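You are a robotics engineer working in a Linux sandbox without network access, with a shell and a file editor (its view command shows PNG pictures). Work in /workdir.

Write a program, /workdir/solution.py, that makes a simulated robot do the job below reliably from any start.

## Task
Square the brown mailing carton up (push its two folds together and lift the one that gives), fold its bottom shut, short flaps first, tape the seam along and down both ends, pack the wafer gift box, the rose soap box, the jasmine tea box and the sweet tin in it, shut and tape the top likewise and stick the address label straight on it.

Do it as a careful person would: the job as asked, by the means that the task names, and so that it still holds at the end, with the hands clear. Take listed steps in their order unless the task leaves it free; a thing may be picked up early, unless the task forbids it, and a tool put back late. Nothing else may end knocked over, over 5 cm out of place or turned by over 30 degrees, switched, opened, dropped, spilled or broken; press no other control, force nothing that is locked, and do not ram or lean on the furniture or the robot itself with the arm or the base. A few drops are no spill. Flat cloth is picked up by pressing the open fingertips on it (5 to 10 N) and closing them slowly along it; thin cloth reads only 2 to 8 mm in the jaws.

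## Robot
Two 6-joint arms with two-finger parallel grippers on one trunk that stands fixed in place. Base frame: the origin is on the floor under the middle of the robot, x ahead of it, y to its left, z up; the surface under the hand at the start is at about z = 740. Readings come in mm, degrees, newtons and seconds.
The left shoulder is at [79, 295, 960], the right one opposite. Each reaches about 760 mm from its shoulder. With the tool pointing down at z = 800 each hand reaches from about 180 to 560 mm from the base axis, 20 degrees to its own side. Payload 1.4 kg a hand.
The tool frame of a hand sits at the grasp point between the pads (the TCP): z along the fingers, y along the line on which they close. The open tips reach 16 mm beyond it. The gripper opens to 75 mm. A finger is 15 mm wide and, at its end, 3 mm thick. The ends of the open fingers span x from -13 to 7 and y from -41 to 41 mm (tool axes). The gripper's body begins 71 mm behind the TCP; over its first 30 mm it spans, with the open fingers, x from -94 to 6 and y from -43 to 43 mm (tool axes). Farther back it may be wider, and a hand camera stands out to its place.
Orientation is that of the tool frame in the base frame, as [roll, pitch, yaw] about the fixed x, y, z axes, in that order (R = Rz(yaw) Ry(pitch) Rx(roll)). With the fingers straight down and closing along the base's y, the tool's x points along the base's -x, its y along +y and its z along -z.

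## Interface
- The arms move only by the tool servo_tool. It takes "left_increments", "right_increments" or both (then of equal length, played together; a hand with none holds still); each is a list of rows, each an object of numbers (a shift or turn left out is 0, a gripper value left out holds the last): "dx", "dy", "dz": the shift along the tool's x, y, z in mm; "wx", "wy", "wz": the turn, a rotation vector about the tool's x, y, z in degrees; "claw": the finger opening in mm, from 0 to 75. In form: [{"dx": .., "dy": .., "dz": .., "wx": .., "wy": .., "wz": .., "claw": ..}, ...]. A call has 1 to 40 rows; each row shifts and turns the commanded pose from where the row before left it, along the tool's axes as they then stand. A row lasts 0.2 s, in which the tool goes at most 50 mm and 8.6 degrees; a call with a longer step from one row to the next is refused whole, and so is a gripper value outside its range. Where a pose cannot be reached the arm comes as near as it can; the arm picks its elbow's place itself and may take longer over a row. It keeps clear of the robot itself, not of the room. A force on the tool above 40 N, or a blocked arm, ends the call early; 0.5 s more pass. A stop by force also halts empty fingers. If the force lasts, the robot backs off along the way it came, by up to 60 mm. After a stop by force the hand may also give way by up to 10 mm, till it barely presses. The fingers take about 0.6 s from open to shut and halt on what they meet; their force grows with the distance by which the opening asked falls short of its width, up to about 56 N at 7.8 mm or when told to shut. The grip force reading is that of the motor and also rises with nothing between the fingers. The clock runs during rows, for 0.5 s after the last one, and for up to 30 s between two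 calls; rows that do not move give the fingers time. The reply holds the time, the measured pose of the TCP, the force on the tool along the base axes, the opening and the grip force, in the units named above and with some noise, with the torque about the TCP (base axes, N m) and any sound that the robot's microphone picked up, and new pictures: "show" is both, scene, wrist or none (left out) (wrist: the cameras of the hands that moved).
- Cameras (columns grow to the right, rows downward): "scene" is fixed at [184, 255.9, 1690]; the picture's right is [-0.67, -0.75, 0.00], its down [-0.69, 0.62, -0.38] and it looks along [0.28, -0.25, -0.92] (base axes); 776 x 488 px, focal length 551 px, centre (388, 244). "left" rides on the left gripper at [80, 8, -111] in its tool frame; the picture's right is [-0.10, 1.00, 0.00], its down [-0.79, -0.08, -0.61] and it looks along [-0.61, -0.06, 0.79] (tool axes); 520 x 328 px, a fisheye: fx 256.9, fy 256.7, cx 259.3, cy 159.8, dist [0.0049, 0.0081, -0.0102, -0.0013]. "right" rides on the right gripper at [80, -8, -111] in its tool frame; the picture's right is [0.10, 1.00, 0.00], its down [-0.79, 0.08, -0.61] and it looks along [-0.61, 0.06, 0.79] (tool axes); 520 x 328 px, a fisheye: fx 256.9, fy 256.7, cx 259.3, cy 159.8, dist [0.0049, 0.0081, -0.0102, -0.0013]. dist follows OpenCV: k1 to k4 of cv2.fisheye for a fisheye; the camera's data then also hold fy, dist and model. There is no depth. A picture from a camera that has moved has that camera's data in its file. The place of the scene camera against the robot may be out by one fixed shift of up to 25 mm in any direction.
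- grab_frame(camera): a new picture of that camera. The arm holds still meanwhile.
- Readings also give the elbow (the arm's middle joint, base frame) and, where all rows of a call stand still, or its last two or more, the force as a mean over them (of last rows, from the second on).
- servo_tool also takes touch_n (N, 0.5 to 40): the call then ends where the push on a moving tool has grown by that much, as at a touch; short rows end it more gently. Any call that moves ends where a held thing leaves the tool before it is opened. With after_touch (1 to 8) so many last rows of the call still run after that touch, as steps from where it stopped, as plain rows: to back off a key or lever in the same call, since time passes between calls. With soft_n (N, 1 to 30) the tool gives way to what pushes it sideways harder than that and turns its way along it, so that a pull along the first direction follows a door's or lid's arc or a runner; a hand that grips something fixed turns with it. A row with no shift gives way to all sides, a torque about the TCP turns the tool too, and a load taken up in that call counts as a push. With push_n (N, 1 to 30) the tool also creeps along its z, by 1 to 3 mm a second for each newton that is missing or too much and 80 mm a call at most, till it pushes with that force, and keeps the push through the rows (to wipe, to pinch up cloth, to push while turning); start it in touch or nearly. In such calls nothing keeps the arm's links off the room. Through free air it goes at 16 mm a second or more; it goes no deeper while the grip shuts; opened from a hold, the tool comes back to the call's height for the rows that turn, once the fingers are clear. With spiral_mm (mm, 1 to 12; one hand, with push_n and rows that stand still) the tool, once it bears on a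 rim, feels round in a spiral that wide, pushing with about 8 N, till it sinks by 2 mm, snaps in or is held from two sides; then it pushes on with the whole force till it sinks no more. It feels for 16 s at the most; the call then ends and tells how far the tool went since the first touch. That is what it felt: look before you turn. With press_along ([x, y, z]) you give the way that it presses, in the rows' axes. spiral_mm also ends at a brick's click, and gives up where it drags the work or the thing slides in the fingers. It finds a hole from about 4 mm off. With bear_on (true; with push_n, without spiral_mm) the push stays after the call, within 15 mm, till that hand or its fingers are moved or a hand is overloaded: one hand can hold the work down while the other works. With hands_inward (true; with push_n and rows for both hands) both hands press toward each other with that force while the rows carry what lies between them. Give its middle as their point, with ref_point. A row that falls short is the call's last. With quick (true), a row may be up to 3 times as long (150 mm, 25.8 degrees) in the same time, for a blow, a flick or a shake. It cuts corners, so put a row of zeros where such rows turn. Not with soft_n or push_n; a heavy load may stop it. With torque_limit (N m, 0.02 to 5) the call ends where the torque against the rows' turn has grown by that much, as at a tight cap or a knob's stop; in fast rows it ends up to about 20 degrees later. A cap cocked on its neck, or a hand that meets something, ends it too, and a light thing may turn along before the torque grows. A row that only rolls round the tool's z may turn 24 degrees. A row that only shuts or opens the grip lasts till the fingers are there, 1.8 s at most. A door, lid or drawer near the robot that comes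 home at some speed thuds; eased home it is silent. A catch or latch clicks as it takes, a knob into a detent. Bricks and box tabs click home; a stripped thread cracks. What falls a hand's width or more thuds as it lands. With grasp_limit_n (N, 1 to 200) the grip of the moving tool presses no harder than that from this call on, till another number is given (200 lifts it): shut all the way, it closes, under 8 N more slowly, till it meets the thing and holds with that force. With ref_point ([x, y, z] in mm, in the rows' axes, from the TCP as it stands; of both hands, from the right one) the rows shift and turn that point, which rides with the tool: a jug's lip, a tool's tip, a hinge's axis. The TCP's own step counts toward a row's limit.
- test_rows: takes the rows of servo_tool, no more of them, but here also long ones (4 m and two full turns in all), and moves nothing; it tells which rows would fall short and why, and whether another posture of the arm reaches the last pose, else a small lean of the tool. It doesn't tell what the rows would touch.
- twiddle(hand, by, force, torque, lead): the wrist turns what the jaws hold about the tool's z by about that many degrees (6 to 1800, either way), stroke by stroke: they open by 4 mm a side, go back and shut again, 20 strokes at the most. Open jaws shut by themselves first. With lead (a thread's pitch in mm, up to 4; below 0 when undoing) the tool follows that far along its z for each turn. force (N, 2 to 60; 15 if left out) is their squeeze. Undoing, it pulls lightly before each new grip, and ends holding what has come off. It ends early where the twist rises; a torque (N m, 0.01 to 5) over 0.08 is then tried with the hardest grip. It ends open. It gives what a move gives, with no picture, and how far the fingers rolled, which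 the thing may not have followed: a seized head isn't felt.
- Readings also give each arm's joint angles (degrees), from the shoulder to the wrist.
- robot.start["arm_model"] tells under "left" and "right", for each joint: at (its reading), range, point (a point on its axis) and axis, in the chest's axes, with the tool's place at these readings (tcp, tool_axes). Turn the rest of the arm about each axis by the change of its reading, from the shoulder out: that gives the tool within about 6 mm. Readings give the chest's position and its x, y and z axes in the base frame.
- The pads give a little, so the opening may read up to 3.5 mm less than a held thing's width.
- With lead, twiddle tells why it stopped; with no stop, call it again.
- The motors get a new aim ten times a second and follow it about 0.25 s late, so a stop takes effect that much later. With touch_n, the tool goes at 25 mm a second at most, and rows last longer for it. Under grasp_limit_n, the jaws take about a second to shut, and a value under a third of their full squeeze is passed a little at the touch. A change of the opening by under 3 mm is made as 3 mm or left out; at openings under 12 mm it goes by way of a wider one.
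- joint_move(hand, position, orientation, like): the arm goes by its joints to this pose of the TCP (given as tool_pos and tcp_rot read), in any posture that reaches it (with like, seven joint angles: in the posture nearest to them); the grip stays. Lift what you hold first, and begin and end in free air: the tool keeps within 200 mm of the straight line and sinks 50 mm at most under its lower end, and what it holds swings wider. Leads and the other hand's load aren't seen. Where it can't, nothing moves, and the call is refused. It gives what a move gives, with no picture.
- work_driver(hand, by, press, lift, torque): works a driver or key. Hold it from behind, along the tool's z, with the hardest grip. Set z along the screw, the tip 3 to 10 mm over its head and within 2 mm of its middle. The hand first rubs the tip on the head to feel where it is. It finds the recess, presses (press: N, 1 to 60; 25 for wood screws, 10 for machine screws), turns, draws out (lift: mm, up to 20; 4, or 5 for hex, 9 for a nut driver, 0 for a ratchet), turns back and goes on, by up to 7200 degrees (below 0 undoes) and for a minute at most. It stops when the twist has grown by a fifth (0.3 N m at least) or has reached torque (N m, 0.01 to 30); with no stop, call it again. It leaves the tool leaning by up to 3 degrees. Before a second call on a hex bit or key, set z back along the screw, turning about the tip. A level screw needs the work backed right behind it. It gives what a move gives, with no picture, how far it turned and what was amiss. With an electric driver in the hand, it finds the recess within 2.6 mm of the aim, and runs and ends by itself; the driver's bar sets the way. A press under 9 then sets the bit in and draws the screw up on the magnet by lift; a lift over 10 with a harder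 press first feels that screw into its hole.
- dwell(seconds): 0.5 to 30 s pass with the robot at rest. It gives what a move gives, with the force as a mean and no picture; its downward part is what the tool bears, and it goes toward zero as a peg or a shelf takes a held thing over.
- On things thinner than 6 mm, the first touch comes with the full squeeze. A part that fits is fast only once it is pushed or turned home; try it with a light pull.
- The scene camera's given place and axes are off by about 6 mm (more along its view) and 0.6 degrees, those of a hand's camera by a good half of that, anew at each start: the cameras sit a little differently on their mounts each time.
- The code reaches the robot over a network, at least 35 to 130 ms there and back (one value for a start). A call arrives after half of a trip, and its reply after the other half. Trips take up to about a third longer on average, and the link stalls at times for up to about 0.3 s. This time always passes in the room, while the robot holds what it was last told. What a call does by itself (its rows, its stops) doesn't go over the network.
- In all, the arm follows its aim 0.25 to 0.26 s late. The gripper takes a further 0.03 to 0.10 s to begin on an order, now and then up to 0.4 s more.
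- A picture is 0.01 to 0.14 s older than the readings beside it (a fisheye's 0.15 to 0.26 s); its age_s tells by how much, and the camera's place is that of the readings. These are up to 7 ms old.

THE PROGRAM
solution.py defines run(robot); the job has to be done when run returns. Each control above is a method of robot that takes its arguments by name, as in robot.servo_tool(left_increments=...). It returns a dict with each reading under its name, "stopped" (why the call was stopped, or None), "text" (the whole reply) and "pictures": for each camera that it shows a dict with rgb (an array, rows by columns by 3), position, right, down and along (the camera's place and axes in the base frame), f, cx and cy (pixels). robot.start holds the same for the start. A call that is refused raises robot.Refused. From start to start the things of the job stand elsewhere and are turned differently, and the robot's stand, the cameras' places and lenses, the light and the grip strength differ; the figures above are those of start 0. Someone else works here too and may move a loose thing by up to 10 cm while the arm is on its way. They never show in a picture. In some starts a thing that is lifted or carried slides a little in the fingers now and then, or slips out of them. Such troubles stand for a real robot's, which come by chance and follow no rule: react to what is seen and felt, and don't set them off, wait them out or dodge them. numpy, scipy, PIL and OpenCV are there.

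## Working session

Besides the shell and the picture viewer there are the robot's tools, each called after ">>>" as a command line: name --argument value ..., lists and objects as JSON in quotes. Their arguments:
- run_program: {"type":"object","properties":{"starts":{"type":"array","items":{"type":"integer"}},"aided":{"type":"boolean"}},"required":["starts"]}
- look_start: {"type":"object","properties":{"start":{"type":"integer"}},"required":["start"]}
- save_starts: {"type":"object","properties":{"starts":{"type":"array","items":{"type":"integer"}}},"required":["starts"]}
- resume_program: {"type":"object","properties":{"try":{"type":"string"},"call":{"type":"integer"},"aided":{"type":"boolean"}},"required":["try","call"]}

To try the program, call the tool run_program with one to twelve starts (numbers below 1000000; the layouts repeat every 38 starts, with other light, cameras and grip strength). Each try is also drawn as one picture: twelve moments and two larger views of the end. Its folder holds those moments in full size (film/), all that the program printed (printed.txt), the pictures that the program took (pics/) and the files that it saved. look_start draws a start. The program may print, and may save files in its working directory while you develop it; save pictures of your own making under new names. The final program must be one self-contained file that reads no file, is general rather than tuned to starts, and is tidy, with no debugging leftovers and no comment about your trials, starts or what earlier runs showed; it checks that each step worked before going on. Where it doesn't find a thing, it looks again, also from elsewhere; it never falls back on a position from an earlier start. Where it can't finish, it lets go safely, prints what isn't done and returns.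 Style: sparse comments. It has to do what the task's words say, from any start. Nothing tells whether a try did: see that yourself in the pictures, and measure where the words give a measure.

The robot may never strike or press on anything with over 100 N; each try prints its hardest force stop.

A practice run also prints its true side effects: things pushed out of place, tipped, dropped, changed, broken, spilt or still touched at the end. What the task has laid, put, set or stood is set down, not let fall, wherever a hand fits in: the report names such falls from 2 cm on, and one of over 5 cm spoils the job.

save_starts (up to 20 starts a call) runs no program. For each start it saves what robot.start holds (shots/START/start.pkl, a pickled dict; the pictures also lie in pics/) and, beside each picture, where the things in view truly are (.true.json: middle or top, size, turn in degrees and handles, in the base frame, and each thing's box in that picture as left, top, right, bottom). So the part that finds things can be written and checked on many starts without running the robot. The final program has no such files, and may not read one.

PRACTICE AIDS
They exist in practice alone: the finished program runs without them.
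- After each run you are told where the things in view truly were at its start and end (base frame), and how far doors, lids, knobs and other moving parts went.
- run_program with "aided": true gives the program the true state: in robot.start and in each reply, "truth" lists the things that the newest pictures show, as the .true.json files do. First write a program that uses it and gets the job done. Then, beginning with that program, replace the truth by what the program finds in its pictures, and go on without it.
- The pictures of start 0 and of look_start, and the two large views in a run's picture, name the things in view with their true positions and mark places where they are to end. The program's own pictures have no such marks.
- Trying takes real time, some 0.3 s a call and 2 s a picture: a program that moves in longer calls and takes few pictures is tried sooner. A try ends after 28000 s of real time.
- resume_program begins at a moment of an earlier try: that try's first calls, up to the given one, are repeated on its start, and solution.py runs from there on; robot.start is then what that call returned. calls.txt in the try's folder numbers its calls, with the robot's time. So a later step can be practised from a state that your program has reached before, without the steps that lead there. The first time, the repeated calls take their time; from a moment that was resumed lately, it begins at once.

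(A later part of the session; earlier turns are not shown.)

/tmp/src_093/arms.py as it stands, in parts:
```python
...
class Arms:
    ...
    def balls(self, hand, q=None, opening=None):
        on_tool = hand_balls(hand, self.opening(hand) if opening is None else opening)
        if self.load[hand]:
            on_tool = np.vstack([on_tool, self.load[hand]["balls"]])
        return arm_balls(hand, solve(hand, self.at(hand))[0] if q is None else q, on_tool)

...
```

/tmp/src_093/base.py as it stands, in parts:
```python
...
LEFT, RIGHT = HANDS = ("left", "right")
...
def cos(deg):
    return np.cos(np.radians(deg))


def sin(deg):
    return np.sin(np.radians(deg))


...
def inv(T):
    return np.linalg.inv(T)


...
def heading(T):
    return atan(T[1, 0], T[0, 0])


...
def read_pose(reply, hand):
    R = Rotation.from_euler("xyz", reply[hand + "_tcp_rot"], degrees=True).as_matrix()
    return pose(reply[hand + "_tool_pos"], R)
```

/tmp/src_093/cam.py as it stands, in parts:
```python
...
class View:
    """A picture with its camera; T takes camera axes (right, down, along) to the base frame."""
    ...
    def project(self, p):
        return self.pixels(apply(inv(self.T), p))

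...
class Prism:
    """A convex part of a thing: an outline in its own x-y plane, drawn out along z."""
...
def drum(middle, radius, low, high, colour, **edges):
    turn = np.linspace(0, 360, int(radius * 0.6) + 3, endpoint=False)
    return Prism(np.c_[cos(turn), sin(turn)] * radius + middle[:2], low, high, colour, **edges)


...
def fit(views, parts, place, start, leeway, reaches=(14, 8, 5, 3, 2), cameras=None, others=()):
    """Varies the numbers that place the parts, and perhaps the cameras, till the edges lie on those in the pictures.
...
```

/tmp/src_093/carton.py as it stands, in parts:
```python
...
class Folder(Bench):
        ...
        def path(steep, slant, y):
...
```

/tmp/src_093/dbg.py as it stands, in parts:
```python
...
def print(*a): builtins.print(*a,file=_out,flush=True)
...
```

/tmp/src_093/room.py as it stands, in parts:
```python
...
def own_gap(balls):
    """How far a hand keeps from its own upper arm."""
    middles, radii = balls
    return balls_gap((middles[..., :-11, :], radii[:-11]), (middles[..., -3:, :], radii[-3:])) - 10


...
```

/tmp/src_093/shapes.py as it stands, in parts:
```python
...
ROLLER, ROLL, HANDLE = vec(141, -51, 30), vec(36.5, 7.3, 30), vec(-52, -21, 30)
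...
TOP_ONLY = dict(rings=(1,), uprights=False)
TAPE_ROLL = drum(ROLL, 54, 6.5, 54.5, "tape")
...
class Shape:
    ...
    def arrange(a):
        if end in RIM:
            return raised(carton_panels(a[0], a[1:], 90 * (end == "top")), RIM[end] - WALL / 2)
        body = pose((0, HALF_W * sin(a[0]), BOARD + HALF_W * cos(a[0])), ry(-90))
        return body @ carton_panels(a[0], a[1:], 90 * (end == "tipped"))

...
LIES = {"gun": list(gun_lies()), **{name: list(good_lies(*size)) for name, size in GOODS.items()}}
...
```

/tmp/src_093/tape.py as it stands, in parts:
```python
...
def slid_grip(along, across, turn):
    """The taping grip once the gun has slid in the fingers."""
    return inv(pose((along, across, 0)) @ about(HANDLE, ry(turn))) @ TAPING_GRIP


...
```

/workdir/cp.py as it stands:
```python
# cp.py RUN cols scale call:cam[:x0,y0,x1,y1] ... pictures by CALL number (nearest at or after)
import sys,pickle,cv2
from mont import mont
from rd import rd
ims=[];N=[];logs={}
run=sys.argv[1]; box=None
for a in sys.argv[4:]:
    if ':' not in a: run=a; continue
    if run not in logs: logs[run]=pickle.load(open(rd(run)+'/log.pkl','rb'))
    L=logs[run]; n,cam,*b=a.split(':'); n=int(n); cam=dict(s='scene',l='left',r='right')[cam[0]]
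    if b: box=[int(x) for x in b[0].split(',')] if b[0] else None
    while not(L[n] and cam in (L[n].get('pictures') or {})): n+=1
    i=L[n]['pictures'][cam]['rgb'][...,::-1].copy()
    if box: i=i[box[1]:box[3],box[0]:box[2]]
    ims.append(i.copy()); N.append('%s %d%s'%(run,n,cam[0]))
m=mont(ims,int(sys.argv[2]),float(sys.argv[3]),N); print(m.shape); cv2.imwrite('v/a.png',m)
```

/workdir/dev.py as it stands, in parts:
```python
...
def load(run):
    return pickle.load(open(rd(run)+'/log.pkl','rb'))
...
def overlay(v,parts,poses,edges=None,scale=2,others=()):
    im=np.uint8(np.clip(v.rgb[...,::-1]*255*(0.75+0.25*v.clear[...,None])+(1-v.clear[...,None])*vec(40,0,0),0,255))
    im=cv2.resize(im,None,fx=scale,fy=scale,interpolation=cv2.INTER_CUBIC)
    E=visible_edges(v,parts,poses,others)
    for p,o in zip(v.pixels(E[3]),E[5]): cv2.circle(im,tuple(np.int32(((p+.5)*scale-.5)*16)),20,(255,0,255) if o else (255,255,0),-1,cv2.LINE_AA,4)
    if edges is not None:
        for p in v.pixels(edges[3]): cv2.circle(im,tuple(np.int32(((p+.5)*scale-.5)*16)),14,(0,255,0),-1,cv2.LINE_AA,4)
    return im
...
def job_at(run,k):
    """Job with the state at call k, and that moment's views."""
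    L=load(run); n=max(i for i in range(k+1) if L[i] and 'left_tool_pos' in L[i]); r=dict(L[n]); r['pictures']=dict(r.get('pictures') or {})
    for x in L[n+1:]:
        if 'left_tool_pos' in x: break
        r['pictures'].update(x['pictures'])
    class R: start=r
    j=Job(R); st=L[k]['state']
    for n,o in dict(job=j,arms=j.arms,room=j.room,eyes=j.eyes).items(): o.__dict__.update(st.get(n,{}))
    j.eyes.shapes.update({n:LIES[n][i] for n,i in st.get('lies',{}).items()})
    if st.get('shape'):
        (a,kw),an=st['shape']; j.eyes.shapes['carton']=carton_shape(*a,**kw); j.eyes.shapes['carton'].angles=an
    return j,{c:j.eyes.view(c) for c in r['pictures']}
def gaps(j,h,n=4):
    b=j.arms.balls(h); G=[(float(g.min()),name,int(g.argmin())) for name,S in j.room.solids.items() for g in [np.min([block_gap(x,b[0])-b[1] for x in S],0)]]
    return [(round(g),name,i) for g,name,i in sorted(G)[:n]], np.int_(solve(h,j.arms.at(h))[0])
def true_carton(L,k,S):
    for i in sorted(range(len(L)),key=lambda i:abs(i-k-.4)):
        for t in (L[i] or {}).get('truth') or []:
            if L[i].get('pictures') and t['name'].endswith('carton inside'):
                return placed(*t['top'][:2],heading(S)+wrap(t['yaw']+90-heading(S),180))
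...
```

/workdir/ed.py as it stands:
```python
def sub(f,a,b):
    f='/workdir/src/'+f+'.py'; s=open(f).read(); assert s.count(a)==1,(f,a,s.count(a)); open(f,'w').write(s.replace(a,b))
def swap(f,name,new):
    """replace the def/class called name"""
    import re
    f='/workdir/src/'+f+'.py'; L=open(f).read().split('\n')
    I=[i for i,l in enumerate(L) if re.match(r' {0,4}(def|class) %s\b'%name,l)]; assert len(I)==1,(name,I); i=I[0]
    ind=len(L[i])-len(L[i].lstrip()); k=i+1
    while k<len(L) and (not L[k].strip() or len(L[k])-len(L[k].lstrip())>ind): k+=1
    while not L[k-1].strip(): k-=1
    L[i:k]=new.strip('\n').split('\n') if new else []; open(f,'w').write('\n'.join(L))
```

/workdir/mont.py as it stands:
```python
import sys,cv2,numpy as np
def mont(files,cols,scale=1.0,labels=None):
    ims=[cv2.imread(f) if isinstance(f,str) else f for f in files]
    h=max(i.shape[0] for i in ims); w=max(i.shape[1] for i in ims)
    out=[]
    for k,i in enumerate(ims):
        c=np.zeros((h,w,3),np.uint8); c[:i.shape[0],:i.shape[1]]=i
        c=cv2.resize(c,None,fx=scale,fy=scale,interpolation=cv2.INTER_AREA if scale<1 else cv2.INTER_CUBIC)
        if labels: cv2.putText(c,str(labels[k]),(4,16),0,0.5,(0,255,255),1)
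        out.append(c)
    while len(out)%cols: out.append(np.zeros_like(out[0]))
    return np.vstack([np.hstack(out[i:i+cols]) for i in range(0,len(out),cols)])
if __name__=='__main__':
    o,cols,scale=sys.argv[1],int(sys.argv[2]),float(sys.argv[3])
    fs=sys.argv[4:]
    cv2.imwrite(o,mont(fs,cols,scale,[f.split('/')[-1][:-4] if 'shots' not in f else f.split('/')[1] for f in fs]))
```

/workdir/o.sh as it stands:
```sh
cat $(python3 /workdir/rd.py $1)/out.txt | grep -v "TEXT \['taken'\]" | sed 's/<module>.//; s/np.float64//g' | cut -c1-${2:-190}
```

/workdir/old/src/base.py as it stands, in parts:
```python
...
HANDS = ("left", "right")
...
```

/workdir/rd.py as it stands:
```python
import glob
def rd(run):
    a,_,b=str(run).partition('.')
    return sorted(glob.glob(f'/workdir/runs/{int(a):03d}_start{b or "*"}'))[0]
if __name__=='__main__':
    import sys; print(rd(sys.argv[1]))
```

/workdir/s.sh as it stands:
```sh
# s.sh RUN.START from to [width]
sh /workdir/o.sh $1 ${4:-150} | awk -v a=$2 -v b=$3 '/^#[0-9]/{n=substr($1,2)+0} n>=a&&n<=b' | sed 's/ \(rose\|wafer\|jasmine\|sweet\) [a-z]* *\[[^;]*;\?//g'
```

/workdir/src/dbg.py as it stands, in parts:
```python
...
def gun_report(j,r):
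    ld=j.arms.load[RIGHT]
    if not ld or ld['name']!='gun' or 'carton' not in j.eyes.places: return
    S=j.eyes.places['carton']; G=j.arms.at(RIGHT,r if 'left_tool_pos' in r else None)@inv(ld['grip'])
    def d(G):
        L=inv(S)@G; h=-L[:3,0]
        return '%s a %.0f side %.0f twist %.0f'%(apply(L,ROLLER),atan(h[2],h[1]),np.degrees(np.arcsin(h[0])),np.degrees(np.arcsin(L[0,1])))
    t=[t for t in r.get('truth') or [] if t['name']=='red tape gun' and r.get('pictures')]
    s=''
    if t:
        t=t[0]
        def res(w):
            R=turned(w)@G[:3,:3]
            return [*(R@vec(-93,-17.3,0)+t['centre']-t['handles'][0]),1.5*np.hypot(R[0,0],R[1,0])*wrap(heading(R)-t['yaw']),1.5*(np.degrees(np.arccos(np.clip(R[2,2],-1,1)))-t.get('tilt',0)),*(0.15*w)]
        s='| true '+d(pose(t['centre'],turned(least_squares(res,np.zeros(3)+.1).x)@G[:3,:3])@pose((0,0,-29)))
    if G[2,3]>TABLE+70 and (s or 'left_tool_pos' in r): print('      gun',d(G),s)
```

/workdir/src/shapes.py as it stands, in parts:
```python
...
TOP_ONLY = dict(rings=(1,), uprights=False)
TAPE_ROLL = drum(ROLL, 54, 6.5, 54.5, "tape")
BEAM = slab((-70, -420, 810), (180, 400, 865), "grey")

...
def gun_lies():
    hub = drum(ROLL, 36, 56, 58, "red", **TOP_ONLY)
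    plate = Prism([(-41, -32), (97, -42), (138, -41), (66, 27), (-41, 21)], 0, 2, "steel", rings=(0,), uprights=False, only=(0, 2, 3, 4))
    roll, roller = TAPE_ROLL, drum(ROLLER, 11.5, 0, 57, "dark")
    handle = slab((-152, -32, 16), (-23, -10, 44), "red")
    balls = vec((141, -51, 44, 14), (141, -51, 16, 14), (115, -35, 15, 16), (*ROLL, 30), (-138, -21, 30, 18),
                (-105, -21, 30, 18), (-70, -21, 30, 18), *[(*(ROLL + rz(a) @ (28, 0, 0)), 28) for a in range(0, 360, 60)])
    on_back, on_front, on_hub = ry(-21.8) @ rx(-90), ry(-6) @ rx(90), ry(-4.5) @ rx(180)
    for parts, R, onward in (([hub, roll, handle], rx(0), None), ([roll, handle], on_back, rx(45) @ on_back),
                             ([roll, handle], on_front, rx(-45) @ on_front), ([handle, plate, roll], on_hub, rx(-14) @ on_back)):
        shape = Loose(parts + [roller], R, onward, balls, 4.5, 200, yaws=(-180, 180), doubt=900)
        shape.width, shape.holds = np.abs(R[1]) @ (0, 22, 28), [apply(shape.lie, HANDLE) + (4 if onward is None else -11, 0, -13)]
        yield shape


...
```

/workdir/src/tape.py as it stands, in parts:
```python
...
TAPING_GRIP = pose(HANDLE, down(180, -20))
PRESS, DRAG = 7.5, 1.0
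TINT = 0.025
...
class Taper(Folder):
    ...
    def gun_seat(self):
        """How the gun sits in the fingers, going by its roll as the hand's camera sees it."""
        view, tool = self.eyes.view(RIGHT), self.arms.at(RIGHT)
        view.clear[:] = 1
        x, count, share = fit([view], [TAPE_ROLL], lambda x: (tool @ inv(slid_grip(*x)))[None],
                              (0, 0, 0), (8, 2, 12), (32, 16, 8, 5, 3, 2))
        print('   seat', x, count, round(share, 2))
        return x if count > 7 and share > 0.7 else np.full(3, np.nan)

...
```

```bash
cd /workdir && export OMP_NUM_THREADS=1 && sh s.sh 093.190 678 735 150 | grep -v "^    T\|tape \(left\|right\)" | cut -c1-150; python3 cp.py 93.190 3 0.6 687:s 717:s 734:s
```

```text
#678 tape/travel r t 1209.4 [ 456 -245 1041] e [-6 -8 26] F [-2.  -0.4 -4.2] op 21.8
      gun [   7.5 -156.5   88.1] a 93 side -1 twist -0 
   chose brace the carton 25.0 0 (1, 0.0s)
#679 tape/travel l t 1212.0 [384  40 905] e [-1 -7  7] F [-3.4  2.  -0.7] op 60.1
      gun [   6.9 -156.5   88.1] a 93 side -1 twist -0 
      gun [   6.9 -156.5   88.1] a 93 side -1 twist -0 | true [   0.5 -159.4   86.3] a 92 side -2 twist 1
   seat [ 0.7 -1.2  0.2] 29 1.0
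      gun [   9.3 -155.8   88.7] a 93 side -2 twist -0 | true [   1.4 -157.2   86.9] a 93 side -2 twist 1
   moved? -1113
#682 seal/tape l t 1214.3 [381  42 849] e [  3 -11  18] F [-1.4  3.6  4.3] op 60.1
#682 seal/tape r t 1214.3 [ 465 -224 1042] e [ 7 -1 76] F [0.5 0.1 1. ] op 21.2
      gun [  56.3 -141.5   91.9] a 92 side -11 twist -0 
#683 tape/both l t 1216.4 [382  32 849] e [ 0 -5 23] F [-1.6  5.3  7.1] op 60.1
#683 tape/both r t 1216.4 [ 459 -197 1043] e [ 19 -29  77] F [ 0.4 -4.4  2.1] op 21.2
  TEXT ['heard: rip']
      gun [  56.5 -108.8   93. ] a 94 side -11 twist 2 
#684 tape/both l t 1218.8 [382  32 849] e [ 0 -5 23] F [-1.7  4.8  7.4] op 60.1
#684 tape/both r t 1218.8 [ 446 -198 1054] e [  6 -30  26] F [ 0.5 -3.9 -5.7] op 21.2
      gun [   9.8 -108.7  101.5] a 93 side -2 twist 2 
#685 tape/both l t 1221.1 [382  33 848] e [  8 -19  30] F [-1.4  2.4  8.9] op 60.1
#685 tape/both r t 1221.1 [ 442 -192 1087] e [ -4 -16  27] F [ 0.6 -3.3 -5. ] op 21.2
      gun [  11.1 -111.2  132.7] a 90 side -2 twist -0 
#686 tape/roll r t 1223.2 [ 415 -174 1024] e [-1  1 35] F [ 1.5  0.1 -2.1] op 21.2
  TEXT ['heard: snap']
      gun [-54.4 -96.9  73.2] a 88 side 10 twist 2 
      gun [-54.4 -96.9  73.2] a 88 side 10 twist 2 | true [-139.8  -99.6   16.7] a 88 side 21 twist -1
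=== TROUBLE in seal: the roller did not get over the edge [tape] at call 687 (no readings)
#688 let_go/let_go r t 1224.2 [ 418 -174 1028] e [-5 -1 25] F [ 1.5  0.2 -2.8] op 21.2
      gun [-46.8 -97.6  76.9] a 88 side 8 twist 1 
   chose back off 57.2 T(408,-177,1093,-160) (1, 0.0s)
#689 let_go/let_go r t 1226.1 [ 404 -178 1119] e [-4 -1 26] F [ 0.   0.5 -5.4] op 21.2
      gun [-52.4 -95.  166.4] a 88 side 6 twist 1 
#690 let_go/let_go l t 1227.0 [382  32 851] e [ 0 -9  6] F [ 3.4 -0.4  1.4] op 60.3
      gun [-52.3 -94.9 166.4] a 88 side 6 twist 1 
   chose back off 36.9 T(380,48,939,-165) (1, 0.0s)
#691 let_go/let_go l t 1228.8 [378  42 939] e [-3 -7 -1] F [-0.6  0.  -2.2] op 60.1
      gun [-52.3 -94.9 166.4] a 88 side 6 twist 1 
#692 park/travel l t 1231.7 [301 422 973] e [ 1  2 -7] F [ 0.   0.1 -0.7] op 75.0
      gun [-52.3 -94.9 166.4] a 88 side 6 twist 1 
#693 put/travel r t 1237.2 [ 425 -422  828] e [ -8 -17  -2] F [-2.3  1.4 -0.9] op 21.6
#694 put/settle r t 1238.7 [ 443 -415  804] e [ 10 -11  20] F [-1.  -0.4  0.9] op 21.2
#695 put/settle r t 1239.8 [ 440 -415  797] e [15 -8 21] F [-1.   2.7  0.2] op 21.2
#696 put/settle r t 1240.8 [ 435 -419  791] e [18 -9 23] F [ 0.8 -0.3 -0.4] op 21.2
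#697 let_go/put r t 1242.5 [ 419 -423  757] e [  2 -13   4] F [0.1 1.  3. ] op 21.0
#698 put/grip r t 1243.5 [ 424 -430  759] e [  7 -20   6] F [ 1.2 -0.5  2. ] op 55.6
#699 let_go/put r t 1244.8 [ 422 -418  835] e [-11 -13  -5] F [ 1.5 -1.6 -1.1] op 55.9
#700 park/travel r t 1249.1 [ 291 -435  972] e [ -9 -15  -8] F [-1.5  2.4 -1.5] op 74.8
=== 12 seal ['top'] round at call 702
   carton [(824, 0.85, 159, 0), (821, 0.85, 159, 1), (732, 0.77, 147, 10)] [408 -42] 14 [ 0 86 89 85 89]
   gun [(303, 0.83, 70, 0), (64, 0.21, 18, 0)] [ 498 -298] 49 []
   feeder [(270, 0.89, 99, 0)] [399 353] 4 []
   carton [(831, 0.86, 159, 0)] [408 -42] 14 [ 0 86 89 85 89]
   gun [(303, 0.83, 70, 0)] [ 498 -298] 49 []
#706 hover/travel r t 1258.7 [ 476 -364  846] e [ -5 -12   6] F [-1.   0.   0.3] op 74.8
   gun [(156, 0.77, 50, 0)] [ 497 -296] 49 []
#709 take_gun/pick r t 1260.2 [ 475 -362  817] e [ -4 -13   5] F [-0.3 -0.6  0.1] op 55.9
#710 pick/settle r t 1261.7 [ 475 -359  775] e [ -4 -10   5] F [ 0.2 -0.4  1.8] op 55.9
#711 pick/settle r t 1262.7 [ 475 -360  772] e [-4 -9  4] F [0.5 0.2 0.8] op 55.9
#712 pick/grip r t 1263.9 [ 474 -360  771] e [-4 -9  4] F [-0.4 -0.5  1.1] op 21.8
#713 take_gun/pick r t 1265.0 [ 476 -360  774] e [ -3 -11   4] F [ 1.8 -1.1 -5.6] op 21.8
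   seat [-0.4 -0.6  0.2] 15 1.0
#715 tape/take_gun r t 1266.6 [ 475 -361  831] e [ -4 -11   1] F [ 0.   0.4 -6.4] op 21.8
#716 tape/travel r t 1271.9 [ 478 -275 1093] e [ 20 -46  78] F [ 1.7 -1.1  0.1] op 0.0
  TEXT ['heard: thud', 'stopped in row 21 (right hand): the held thing left the tool; the commanded pose is now the measured one']
      gun [  51.8 -170.4  150.2] a 102 side -8 twist -7 
=== TROUBLE in seal: the gun slipped out of the fingers [tape/travel] at call 716
#717 let_go/let_go r t 1273.0 [ 478 -275 1092] e [-11  -7  22] F [0.3 0.2 0. ] op 16.0
#718 let_go/let_go l t 1273.8 [300 421 975] e [ 2 -1 -2] F [-0.4 -0.5  0. ] op 75.0
#719 park/travel r t 1276.7 [ 287 -435  977] e [-13 -15  -3] F [-0.5  0.1 -1.1] op 75.0
=== 12 seal ['top'] round at call 721
   carton [(888, 0.89, 158, 0), (884, 0.88, 158, 1), (818, 0.8, 146, 10)] [404 -28] 16 [ 1 86 89 85 89]
   gun [(119, 0.45, 21, 1), (114, 0.43, 19, 1), (110, 0.42, 29, 2)] [ 565 -441] 106 []
   feeder [(262, 0.88, 98, 0)] [399 354] 4 []
   carton [(892, 0.89, 158, 0)] [404 -28] 16 [ 1 86 89 85 89]
   gun [(136, 0.48, 35, 0), (115, 0.44, 20, 0), (110, 0.39, 39, 0)] [ 554 -451] 97 []
   shift gun right  cost 0.1 [ 554 -451] 97 -> [ 515 -418] 172 z [-0.2  0.  -1. ]
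#725 hover/travel r t 1287.7 [ 524 -530  866] e [ -9 -13   6] F [-2.4  0.9  0.5] op 75.0
   gun [(72, 0.43, 19, 0), (71, 0.42, 19, 0), (52, 0.31, 21, 0)] [ 555 -451] 98 []
#728 bring/pick r t 1289.5 [ 529 -532  841] e [ -5 -15   9] F [ 0.9 -0.4  0.4] op 61.9
#729 pick/settle r t 1291.0 [ 529 -532  799] e [ -5 -15  10] F [0.3 0.5 0.3] op 61.9
#730 pick/settle r t 1292.0 [ 529 -531  793] e [ -6 -14   9] F [ 1.  -0.7  0.1] op 61.9
#731 pick/grip r t 1293.1 [ 529 -530  793] e [ -6 -14   9] F [ 0.8 -0.4  1.3] op 33.4
#732 bring/pick r t 1294.7 [ 528 -527  855] e [-6 -9  6] F [ 8.  -4.5  0.3] op 33.6
#733 put/travel r t 1297.1 [ 549 -467  882] e [-30 -54  30] F [-0.7 -1.1  0.5] op 0.0
  TEXT ['heard: thud', 'stopped in row 5 (right hand): the held thing left the tool; the commanded pose is now the measured one']
      gun [  29.4 -243.3   71.3] a 171 side 19 twist -69 
=== TROUBLE in seal: the gun slipped out of the fingers [bring/put/travel] at call 733
#734 let_go/let_go r t 1298.4 [ 549 -467  882] e [ -4 -10   6] F [-1.2 -0.5 -0.1] op 16.0
  TEXT ['heard: thud']
#735 let_go/let_go l t 1299.3 [301 420 976] e [ 2 -1 -2] F [ 0.5 -0.7 -0.9] op 75.0
(293, 1398, 3)
```

```bash
cd /workdir && export OMP_NUM_THREADS=1 && python3 cp.py 93.190 3 1.0 681:s:230,40,680,380 687:s 717:s 726:r:35,0,485,328 734:s:230,40,680,380 722:r:35,0,485,328
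```

```text
(680, 1350, 3)
```

View /workdir/v/a.png

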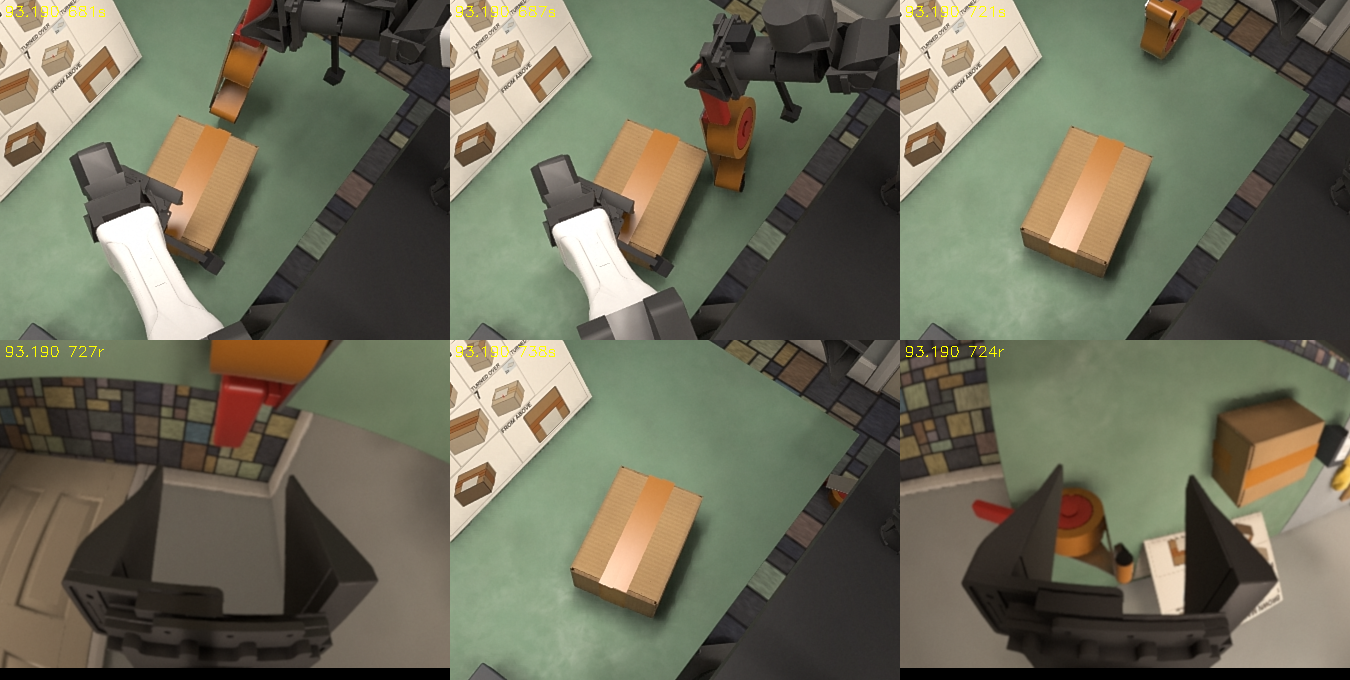

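```bash
cd /workdir && export OMP_NUM_THREADS=1 && cat > /tmp/p.py <<'E'
from dev import *
L=load('93.190')
for k in (232,614,681,687):
    S=L[k]['state']['eyes']['places']['carton']; C=true_carton(L,k,S); print(k,(inv(S)@C)[:2,3],heading(C)-heading(S))
for k in (704,722,724,726,727):
    print(k,[t for t in L[k]['truth'] if t['name']=='red tape gun'])
j,V=job_at('93.190',724); ims=[]
for c in ('scene','right'):
    sh=j.eyes.shapes['gun']; v=V[c]; im=overlay(v,sh.parts,j.eyes.places['gun']@sh.arrange(()),scale=2); p=np.int_(v.project(j.eyes.places['gun'][:3,3])*2)
    ims.append(im[max(p[1]-170,0):max(p[1]-170,0)+340,max(p[0]-200,0):max(p[0]-200,0)+400])
print(LIES['gun'].index(sh))
ims.append(cv2.resize(L[681]['pictures']['scene']['rgb'][90:203,400:533,::-1],(400,340),interpolation=cv2.INTER_CUBIC))
cv2.imwrite('v/a.png',mont(ims,3,1,None))
E
python3 - < /tmp/p.py; grep -h -A2 "seal/tape l" runs/09[023]_start*/out.txt | grep -A1 "seal/tape r" | grep gun | awk '{gsub(/[][]/," "); printf "(%d,%d,%d) ", $2,$3,$4}'
```

```text
232 [-1.4 -6.9] -0.9973559009928294
614 [-0.8 -2.6] 9.12608892860641
681 [-1.8 -2.4] 14.31111487658903
687 [-1.8 -2.4] 14.31111487658903
704 [{'name': 'red tape gun', 'centre': [499.0, -305.0, 769.0], 'size': [307.0, 125.0, 58.0], 'yaw': 49.0, 'tilt': 0, 'foot_top_z': [740.0, 798.0], 'handles': [[451.0, -387.0, 769.0]], 'call': 704}]
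722 [{'name': 'red tape gun', 'centre': [521.0, -460.0, 781.0], 'size': [307.0, 125.0, 58.0], 'yaw': 96.0, 'tilt': 90, 'foot_top_z': [643.0, 919.0], 'handles': [[530.0, -547.0, 743.0]], 'call': 722}]
724 [{'name': 'red tape gun', 'centre': [521.0, -460.0, 781.0], 'size': [307.0, 125.0, 58.0], 'yaw': 96.0, 'tilt': 90, 'foot_top_z': [643.0, 919.0], 'handles': [[530.0, -547.0, 743.0]], 'call': 724}]
726 [{'name': 'red tape gun', 'centre': [521.0, -460.0, 781.0], 'size': [307.0, 125.0, 58.0], 'yaw': 96.0, 'tilt': 90, 'foot_top_z': [643.0, 919.0], 'handles': [[530.0, -547.0, 743.0]], 'call': 726}]
727 [{'name': 'red tape gun', 'centre': [521.0, -460.0, 781.0], 'size': [307.0, 125.0, 58.0], 'yaw': 96.0, 'tilt': 90, 'foot_top_z': [643.0, 919.0], 'handles': [[530.0, -547.0, 743.0]], 'call': 727}]
1
(0,-140,112) (0,-141,113) (0,-142,39) (1,-140,40) (5,-138,116) (7,-138,117) (5,-138,40) (5,-137,42) (2,-140,110) (5,-140,116) (6,-138,117) (3,-141,42) (6,-140,39) (0,-141,110) (0,-142,111) (4,-140,36) (4,-140,35) (2,-142,114) (6,-142,116) (5,-142,41) (7,-143,41) (4,-143,115) (5,-144,117) (6,-143,39) (6,-144,42) (6,-143,42) (3,-140,112) (4,-139,114) (3,-140,36) (5,-141,36) (4,-140,115) (5,-140,116) (4,-140,38) (5,-139,39) (0,-140,111) (0,-140,113) (3,-139,37) (0,-139,37) (0,-140,111) (0,-140,111) (-2,-141,110) (1,-143,38) (2,-144,36) (0,-140,111) (4,-142,111) (3,-142,113) (4,-143,38) (4,-143,40) (3,-141,113) (3,-140,116) (5,-141,41) (4,-140,41) (1,-142,110) (0,-139,109) (1,-140,114) (1,-142,110) (1,-140,36) (2,-142,36) (2,-140,112) (5,-139,115) (5,-140,40) (6,-141,40) (6,-141,41) (6,-144,116) (6,-143,115) (8,-144,40) (9,-142,39) (1,-140,111) (0,-140,112) (2,-140,38) (3,-139,38) (5,-142,115) (5,-140,116) (5,-142,40) (56,-141,91) (4,-143,112) (5,-141,113) (5,-141,39) (4,-140,40) (1,-140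,114) (2,-142,114) (4,-143,39) (4,-142,38) (2,-140,112) (4,-141,113) (3,-141,38) (4,-141,39) (1,-142,110) (3,-141,112) (0,-142,111) (4,-140,40) (3,-141,41) (2,-140,113) (0,-140,111) (2,-139,115) (3,-143,41) (2,-140,40) (2,-140,110) (1,-140,112) (3,-142,39) (2,-140,38) 
```

View /workdir/v/a.png

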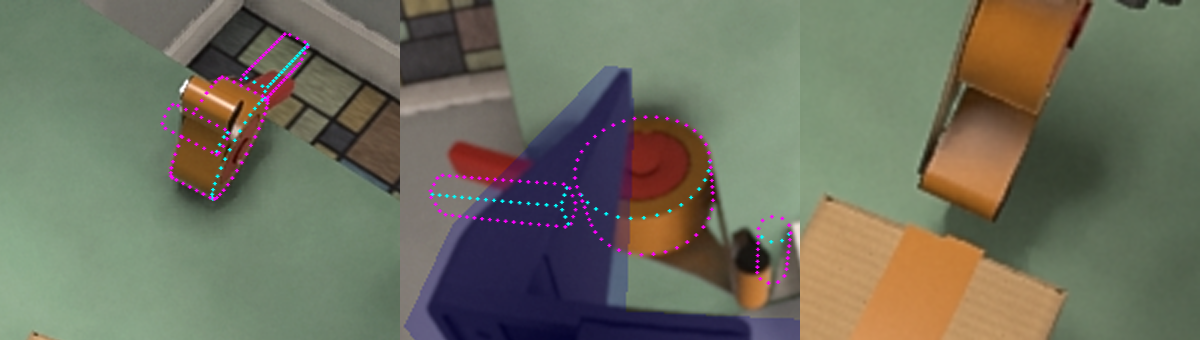

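```bash
cd /workdir && export OMP_NUM_THREADS=1 && cat > /tmp/q.py <<'E'
from dev import *
D=[]
for s in (5779,171,184,111,3854,269,190,191,192,198):
    L=load('93.%d'%s)
    for k,x in enumerate(L):
        if x and 'right' in (x.get('pictures') or {}) and (L[k-1].get('state',{}).get('arms',{}).get('load',{}).get('right') or {}).get('name')=='gun' and 'left_tool_pos' in L[k-1]:
            n=k-1; st=L[k]['state']; pic=x['pictures']['right']
            D.append((s,k,L[n]['right_tool_pos'][2]<800,pic,inv(read_pose(L[n],'right'))@View(pic).given@st['eyes']['askew']['right'],st['eyes']['gain']['right']))
pickle.dump(D,open('/tmp/seat.pkl','wb'))
E
python3 - < /tmp/q.py; cat > /tmp/p.py <<'E'
from dev import *
D=pickle.load(open('/tmp/seat.pkl','rb'))
t=np.arange(0,360,6.0)
for part in (Prism(np.c_[cos(t),sin(t)]*55+ROLL[:2],54,55,'tape',**TOP_ONLY),):
  last=None
  for s,k,first,pic,T,g in D:
    v=View(pic,g); v.T=T
    x,c,sh=fit([v],[part],lambda x:inv(slid_grip(*x))[None],(0,0,0),(8,2,12),(32,16,8,5,3,2))
    if s!=last: print('\n',s,end=':'); last=s
    if first: x0=x; print(' [%.1f]'%x[2],end='')
    else: print(' %.0f/%.1f'%(x[0]-x0[0],x[2]-x0[2])+'?'*(sh<.8),end='')
print(c,sh)
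E
python3 - < /tmp/p.py; grep -B14 -m1 "TROUBLE in seal: stopped" runs/093_start5779/out.txt | grep -v "^    T" | cut -c1-150
```

```text
 5779: [-1.8] [-0.2] 0/0.2? 0/0.4 0/0.7 -0/0.6 [-0.0] [1.2] [-3.6] [-0.1] -0/0.1 -0/0.0 [-3.5] [-0.1] [-2.4] [-0.6] [-1.6] [0.2] -1/-0.2? -0/0.2 -1/0.7 -0/0.1 [-2.9] [-0.9] -0/0.0 -0/0.2
 171: [-3.4] [-0.8] -3/0.8? -0/0.0 -1/0.8 -1/-0.0 [-5.1] [-2.8] -0/0.5 -0/0.5 [-4.3] [-0.9] -2/0.9? 1/5.3 -2/0.9? 1/5.2 -2/0.9? 1/5.3 [-2.4] [-1.2] -1/0.8 -1/1.0 [-4.5] [-0.7] 0/0.4 0/0.5
 184: [2.5] [4.1] 1/-4.1? -0/-0.0 -0/-0.1 -1/0.3 [3.7] [4.6] 0/0.3 -0/0.3 [2.7] [4.1] -0/-4.1? -1/0.1 -1/0.2 -1/0.3 [1.5] [2.9] -0/0.6 0/0.4
 111: [-2.9] [-0.7] -5/0.7? -0/0.2 -1/-0.3 -0/-0.0 [-2.6] [-0.0] 1/-0.3 1/-0.2 [-5.8] [-1.3] -3/1.3? 6/0.6 6/0.6 6/0.7 [-6.0] [-1.4] 1/0.2 1/0.3 [-1.7] [-0.2] 0/-0.2 -0/-0.2
 3854: [0.6] [2.8] -6/-2.8? 1/0.3 1/0.6 1/0.5 [-1.1] [1.4] 1/-0.1 1/-0.1 [-1.0] [0.8] 1/0.4 1/0.4 [-2.4] [0.1] -4/-0.1? 0/0.6 0/0.3 0/0.4 [-3.9] [0.4] 1/-0.2 1/0.1
 269: [0.0] [1.3] -1/-1.3? 1/-0.1 0/0.2 0/0.1 [0.2] [1.2] 1/0.0 1/0.1 [-0.6] [1.2] -1/0.4 0/-0.3 [-0.9] [1.2] -1/-1.2? 0/-0.0 0/0.6? 0/-0.3 -1/-1.2? 5/-1.5 [-1.6] [1.0] 0/-0.4 0/-0.5 [-2.1] [0.2] -0/0.2 -0/0.3
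 190: [1.2] [2.9] -0/-2.9? -1/-0.2 -1/-0.3 -1/-0.3 [-0.3] [1.5] 0/0.4 -0/0.5 [-0.3] [1.0] -0/-1.0? 1/0.7 -0/0.8 0/0.5 [-0.5] [1.5] -0/0.1 -0/0.3 [-0.2] [2.1]
 191: [2.5] [4.1] -0/-4.1? 1/0.3 1/0.4 1/0.2 [1.3] [2.7] 0/0.3 -0/0.4 [2.4] [3.9] 1/-3.9? 1/0.4 -0/0.9 1/0.3 [0.2] [1.7] [2.2] [4.0] 1/0.2 1/0.3
 192: [-1.3] [0.0] 1/-0.0? 1/0.4 1/0.3 1/0.6 [-1.1] [0.8] 0/0.4 0/0.5 [-1.8] [0.3] 2/-0.3? 1/0.2 0/0.3 0/0.4 [-3.9] [-1.5] 0/0.3 -0/0.3
 198: [4.6] [5.1] 2/-5.1? 0/-0.2 0/0.2 0/0.4 [3.2] [4.3] 0/0.2 -0/0.3 [-0.3] [2.5] 0/-2.5? 0/0.3 -0/0.4 0/0.5 [2.2] [3.9] 0/0.1 -0/0.025 1.0
  TEXT ['taken']
   gun [(94, 0.68, 19, 0), (84, 0.61, 19, 0), (49, 0.34, 15, 0)] [  73 -523] -22 []
   shift gun right  cost 1.3 [  73 -523] -22 -> [ 240 -455] 67 z [ 0.  0. -1.]
#193 park/travel l t 324.8 [286 419 978] e [-14  -1  -2] F [-1.4 -1.4 -1.3] op 75.0
#194 hover/travel r t 326.4 [  16 -530  845] e [-3 -7  2] F [ 1.3 -2.3  0. ] op 75.0
  TEXT ['taken']
  TEXT ['taken']
   gun [(68, 0.61, 32, 0), (47, 0.47, 39, 0), (38, 0.49, 25, 0)] [  73 -525] -22 []
#197 bring/pick r t 327.9 [  14 -532  820] e [-5 -6  5] F [1.  0.  1.3] op 55.9
#198 pick/settle r t 329.2 [  14 -529  783] e [-5 -3 10] F [ 0.9  0.3 -0.7] op 55.9
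  TEXT ['stopped in row 4 (right hand): the force on the tool passed its limit at 40 N (the readings are from after the stop); the commanded pose is n
=== TROUBLE in seal: stopped in row 4 (right hand): the force on the tool passed its limit at 40 N (the readings are from after the stop); the command
```

```bash
cd /workdir && export OMP_NUM_THREADS=1 && cat > /tmp/e.py <<'E'
from ed import *
sub('shapes','''    roll, roller = TAPE_ROLL, drum(''','''    roll, roller = drum(ROLL, 54, 6.5, 54.5, "tape"), drum(''')
sub('shapes','''TAPE_ROLL = drum(ROLL, 54, 6.5, 54.5, "tape")
''','')
sub('tape','[TAPE_ROLL]','[ROLL_FACE]')
sub('tape','''PRESS, DRAG = ''','''ROLL_FACE = drum(ROLL, 55, 54, 55, "tape", **TOP_ONLY)
PRESS, DRAG = ''')
E
python3 - < /tmp/e.py; cat > /tmp/p.py <<'E'
from dev import *
D=pickle.load(open('/tmp/seat.pkl','rb')); last=None
for i,(s,k,first,pic,T,g) in enumerate(D):
    if i+1<len(D) and D[i+1][1]==k+1: continue
    v=View(pic,g); v.T=T
    x,c,sh=fit([v],[ROLL_FACE],lambda x:inv(slid_grip(*x))[None],(0,0,0),(8,2,12),(32,16,8,5,3,2))
    if first: x0=x
    else: print('%.0f/%.1f'%(x[0]-x0[0],x[2]-x0[2])+'?'*(sh<.8),end=' ')
L=load('93.5779')
for k in (197,198,199): print('\n',k,{a:L[k].get('right_'+a) for a in ('tool_pos','contact_force','torque','joint angles')},L[k]['text'][:0])
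j,V=job_at('93.5779',198); print(gaps(j,RIGHT),own_gap(j.arms.balls(RIGHT)))
print([l for l in L[198]['text'].split('\n') if not l.startswith(('left','right','chest'))])
E
python3 - < /tmp/p.py;  sh s.sh 093.5779 199 232 150 | grep -v "^    T\|taken" | grep -E "shift|pick" | cut -c1-130
```

```text
0/0.4 -0/0.6 -0/-0.0 -0/0.1 -0/0.2 -0/0.2 -0/0.1 -1/0.0 -0/0.4 1/5.2 1/5.1 1/5.2 -1/0.9 0/0.5 -0/-0.1 -0/0.2 0/0.2 -1/-0.0 -1/0.3 -0/0.5 -0/0.2 -0/-0.1 1/-0.4 6/0.7 5/1.0 1/0.3 -0/-0.2 1/0.3 1/0.0 1/-0.0 1/0.4 0/0.5 0/0.3 1/0.1 1/-0.4 0/-0.0 1/0.1 0/-0.5 0/0.0 0/-0.4 5/-1.8 0/-0.6 -0/0.2 -1/-0.2 -1/-0.4 -0/0.7 1/0.6 0/0.4 -0/0.2 1/0.2 1/0.1 -0/0.5 1/0.3 1/0.2 1/0.4 1/0.6 1/0.6 -0/0.7 1/0.3 0/0.4 0/0.2 0/-0.3 0/0.3 0/0.2 0/0.3 0/0.4 -0/0.1 
 197 {'tool_pos': [14.4, -531.6, 820.0], 'contact_force': [1.0, 0.0, 1.3], 'torque': [0.02, 0.01, -0.07], 'joint angles': [-91.5, 7.1, 0.0, 136.4, 36.0, 89.5, -68.2]} 

 198 {'tool_pos': [13.7, -528.7, 782.6], 'contact_force': [0.9, 0.3, -0.7], 'torque': [0.04, -0.03, 0.02], 'joint angles': [-91.6, 13.8, 0.0, 140.0, 26.0, 89.7, -68.4]} 

 199 {'tool_pos': [13.8, -528.8, 782.5], 'contact_force': [-0.5, -0.6, -0.8], 'torque': [-0.02, 0.0, 0.0], 'joint angles': [-91.6, 13.8, 0.0, 140.0, 25.9, 89.7, -68.4]} 
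([(3, 'gun', 3), (35, 'robot', 6), (67, 'table', 3), (121, 'sweet tin', 7)], array([-90,  13, 140,  25,  89, -67])) 120.11063726536008
['t: 329.2', 'stops so far: 1, the hardest at 40 N', 'stopped in row 4 (right hand): the force on the tool passed its limit at 40 N (the readings are from after the stop); the commanded pose is now the measured one']
   shift gun right  cost 1.4 [  73 -523] -22 -> [ 310 -315] 157 z [-0.4  0.  -0.9]
```

```bash
cd /workdir && export OMP_NUM_THREADS=1 && grep -n "Q_LOW\|Q_HIGH" src/base.py; cat > /tmp/p.py <<'E'
from dev import *
import re
st=pickle.load(open('shots/0/start.pkl','rb')); m=st['arm_model']['right']; print([j['range'] for j in (m['joints'] if 'joints' in m else m)])
for d in sorted(glob.glob('runs/07[1-9]_start*')+glob.glob('runs/0[89]*_start*')):
    if not os.path.exists(d+'/out.txt'): continue
    t=open(d+'/out.txt').read(); s=int(d.split('start')[1])
    if 'passed its limit' not in t and s%38!=3: continue
    L=pickle.load(open(d+'/log.pkl','rb'))
    mx=max((x[h+'_joint angles'][3],k) for k,x in enumerate(L) if x and 'left_tool_pos' in x for h in HANDS)
    print(d[5:],'maxJ3',mx,*[(k,re.search(r'\((\w+) hand',x['stopped'])[1][0],np.int_(x[re.search(r'\((\w+) hand',x['stopped'])[1]+'_joint angles'])) for k,x in enumerate(L) if x and 'passed its limit' in (x.get('stopped') or '')][:2])
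E
python3 - < /tmp/p.py
```

```text
150:Q_LOW = vec(-147, -87, 22, -87, 3, -116)
151:Q_HIGH = vec(147, 117, 174, 87, 177, 116)
186:    return q, np.minimum(np.minimum(q - Q_LOW, Q_HIGH - q).min(-1), (UPPER + FORE - 3 - reach) * 0.7)Traceback (most recent call last):
  File "<stdin>", line 3, in <module>
TypeError: string indices must be integers, not 'str'
```

```bash
cd /workdir && export OMP_NUM_THREADS=1 && sed -i '3d' /tmp/p.py && python3 - < /tmp/p.py; python3 - <<'E'
import pickle,re
st=pickle.load(open('/workdir/shots/0/start.pkl','rb')); print(re.findall(r"'range': (\[[^]]*\])",str(st['arm_model']['right'])))
E
python3 cp.py 93.5779 2 0.8 196:r 195:s:0,0,520,328
```

```text
071_start3 maxJ3 (161.4, 62)
074_start0 maxJ3 (161.9, 340) (342, 'r', array([  5,  34,   0, 106,  18,  44, -33]))
074_start3 maxJ3 (155.8, 61) (143, 'r', array([-91,   5,   0, 142,  42, 114, 113]))
076_start3 maxJ3 (162.3, 61) (154, 'r', array([-90,   4,   0, 144,  31,  94, -65])) (173, 'r', array([-101,   -1,    0,  147,   30,   79,  -76]))
087_start100 maxJ3 (161.2, 522) (399, 'r', array([  71,   59,    0,   61,   52,  111, -105]))
089_start155 maxJ3 (159.7, 104)
090_start117 maxJ3 (162.4, 772)
090_start155 maxJ3 (160.3, 112)
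092_start231 maxJ3 (161.9, 777)
092_start269 maxJ3 (160.4, 106)
092_start5779 maxJ3 (167.8, 556)
093_start269 maxJ3 (162.1, 778)
093_start5779 maxJ3 (161.6, 904) (198, 'r', array([-91,  13,   0, 140,  26,  89, -68]))
['[[-148.0, 173.0]']
(262, 832, 3)
```

View /workdir/v/a.png

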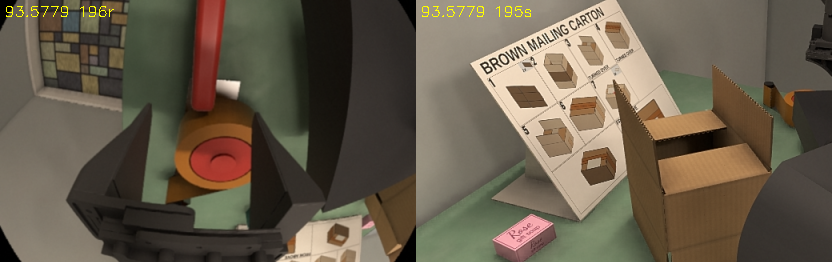

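```bash
cd /workdir && ls && wc -l src/*.py && cat dall.sh && cat cb.py && diff -r src /tmp/src_093 | head -60
```

```text
cb.py
cp.py
cq.py
crop.py
dall.sh
dev.py
dry.py
ed.py
ends.py
fl.py
gs.py
kin.py
lay.py
layouts.pkl
mont.py
o.sh
old
order.txt
ov.py
pics
rd.py
runs
s.sh
shots
show.py
solution.py
src
start0
sv.py
sv2.py
sv3.py
t.sh
tp.py
tr.sh
ts.py
up.py
v
xb.py
   181 src/arms.py
   203 src/base.py
   317 src/bench.py
   224 src/cam.py
   478 src/carton.py
   111 src/dbg.py
   198 src/eyes.py
    58 src/job.py
   140 src/label.py
    74 src/pack.py
   108 src/room.py
   142 src/shapes.py
   179 src/tape.py
    51 src/truth.py
     1 src/x.py
  2465 total
export OMP_NUM_THREADS=1; cd /workdir
L=${@:-$(seq 0 37)}; A=$(echo $L | tr ' ' '\n' | awk 'NR%2'); B=$(echo $L | tr ' ' '\n' | awk '!(NR%2)')
python3 dry.py s $A > /tmp/d1.txt 2>&1 & python3 dry.py s $B > /tmp/d2.txt 2>&1; wait; sort -n /tmp/d1.txt /tmp/d2.txt
import re
src=''.join(open(f'src/{f}.py').read() for f in open('order.txt').read().split())
src=''.join(l for l in src.splitlines(True) if not re.match(r"\s*(print\('|pic\(|fit\.last)",l))
compile(src,'solution.py','exec')
open('solution.py','w').write(src); print(len(src.splitlines()),'lines')
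diff -r src/shapes.py /tmp/src_093/shapes.py
13a14
> TAPE_ROLL = drum(ROLL, 54, 6.5, 54.5, "tape")
104c105
<     roll, roller = drum(ROLL, 54, 6.5, 54.5, "tape"), drum(ROLLER, 11.5, 0, 57, "dark")
---
>     roll, roller = TAPE_ROLL, drum(ROLLER, 11.5, 0, 57, "dark")
diff -r src/tape.py /tmp/src_093/tape.py
6d5
< ROLL_FACE = drum(ROLL, 55, 54, 55, "tape", **TOP_ONLY)
52c51
<         x, count, share = fit([view], [ROLL_FACE], lambda x: (tool @ inv(slid_grip(*x)))[None],
---
>         x, count, share = fit([view], [TAPE_ROLL], lambda x: (tool @ inv(slid_grip(*x)))[None],
```

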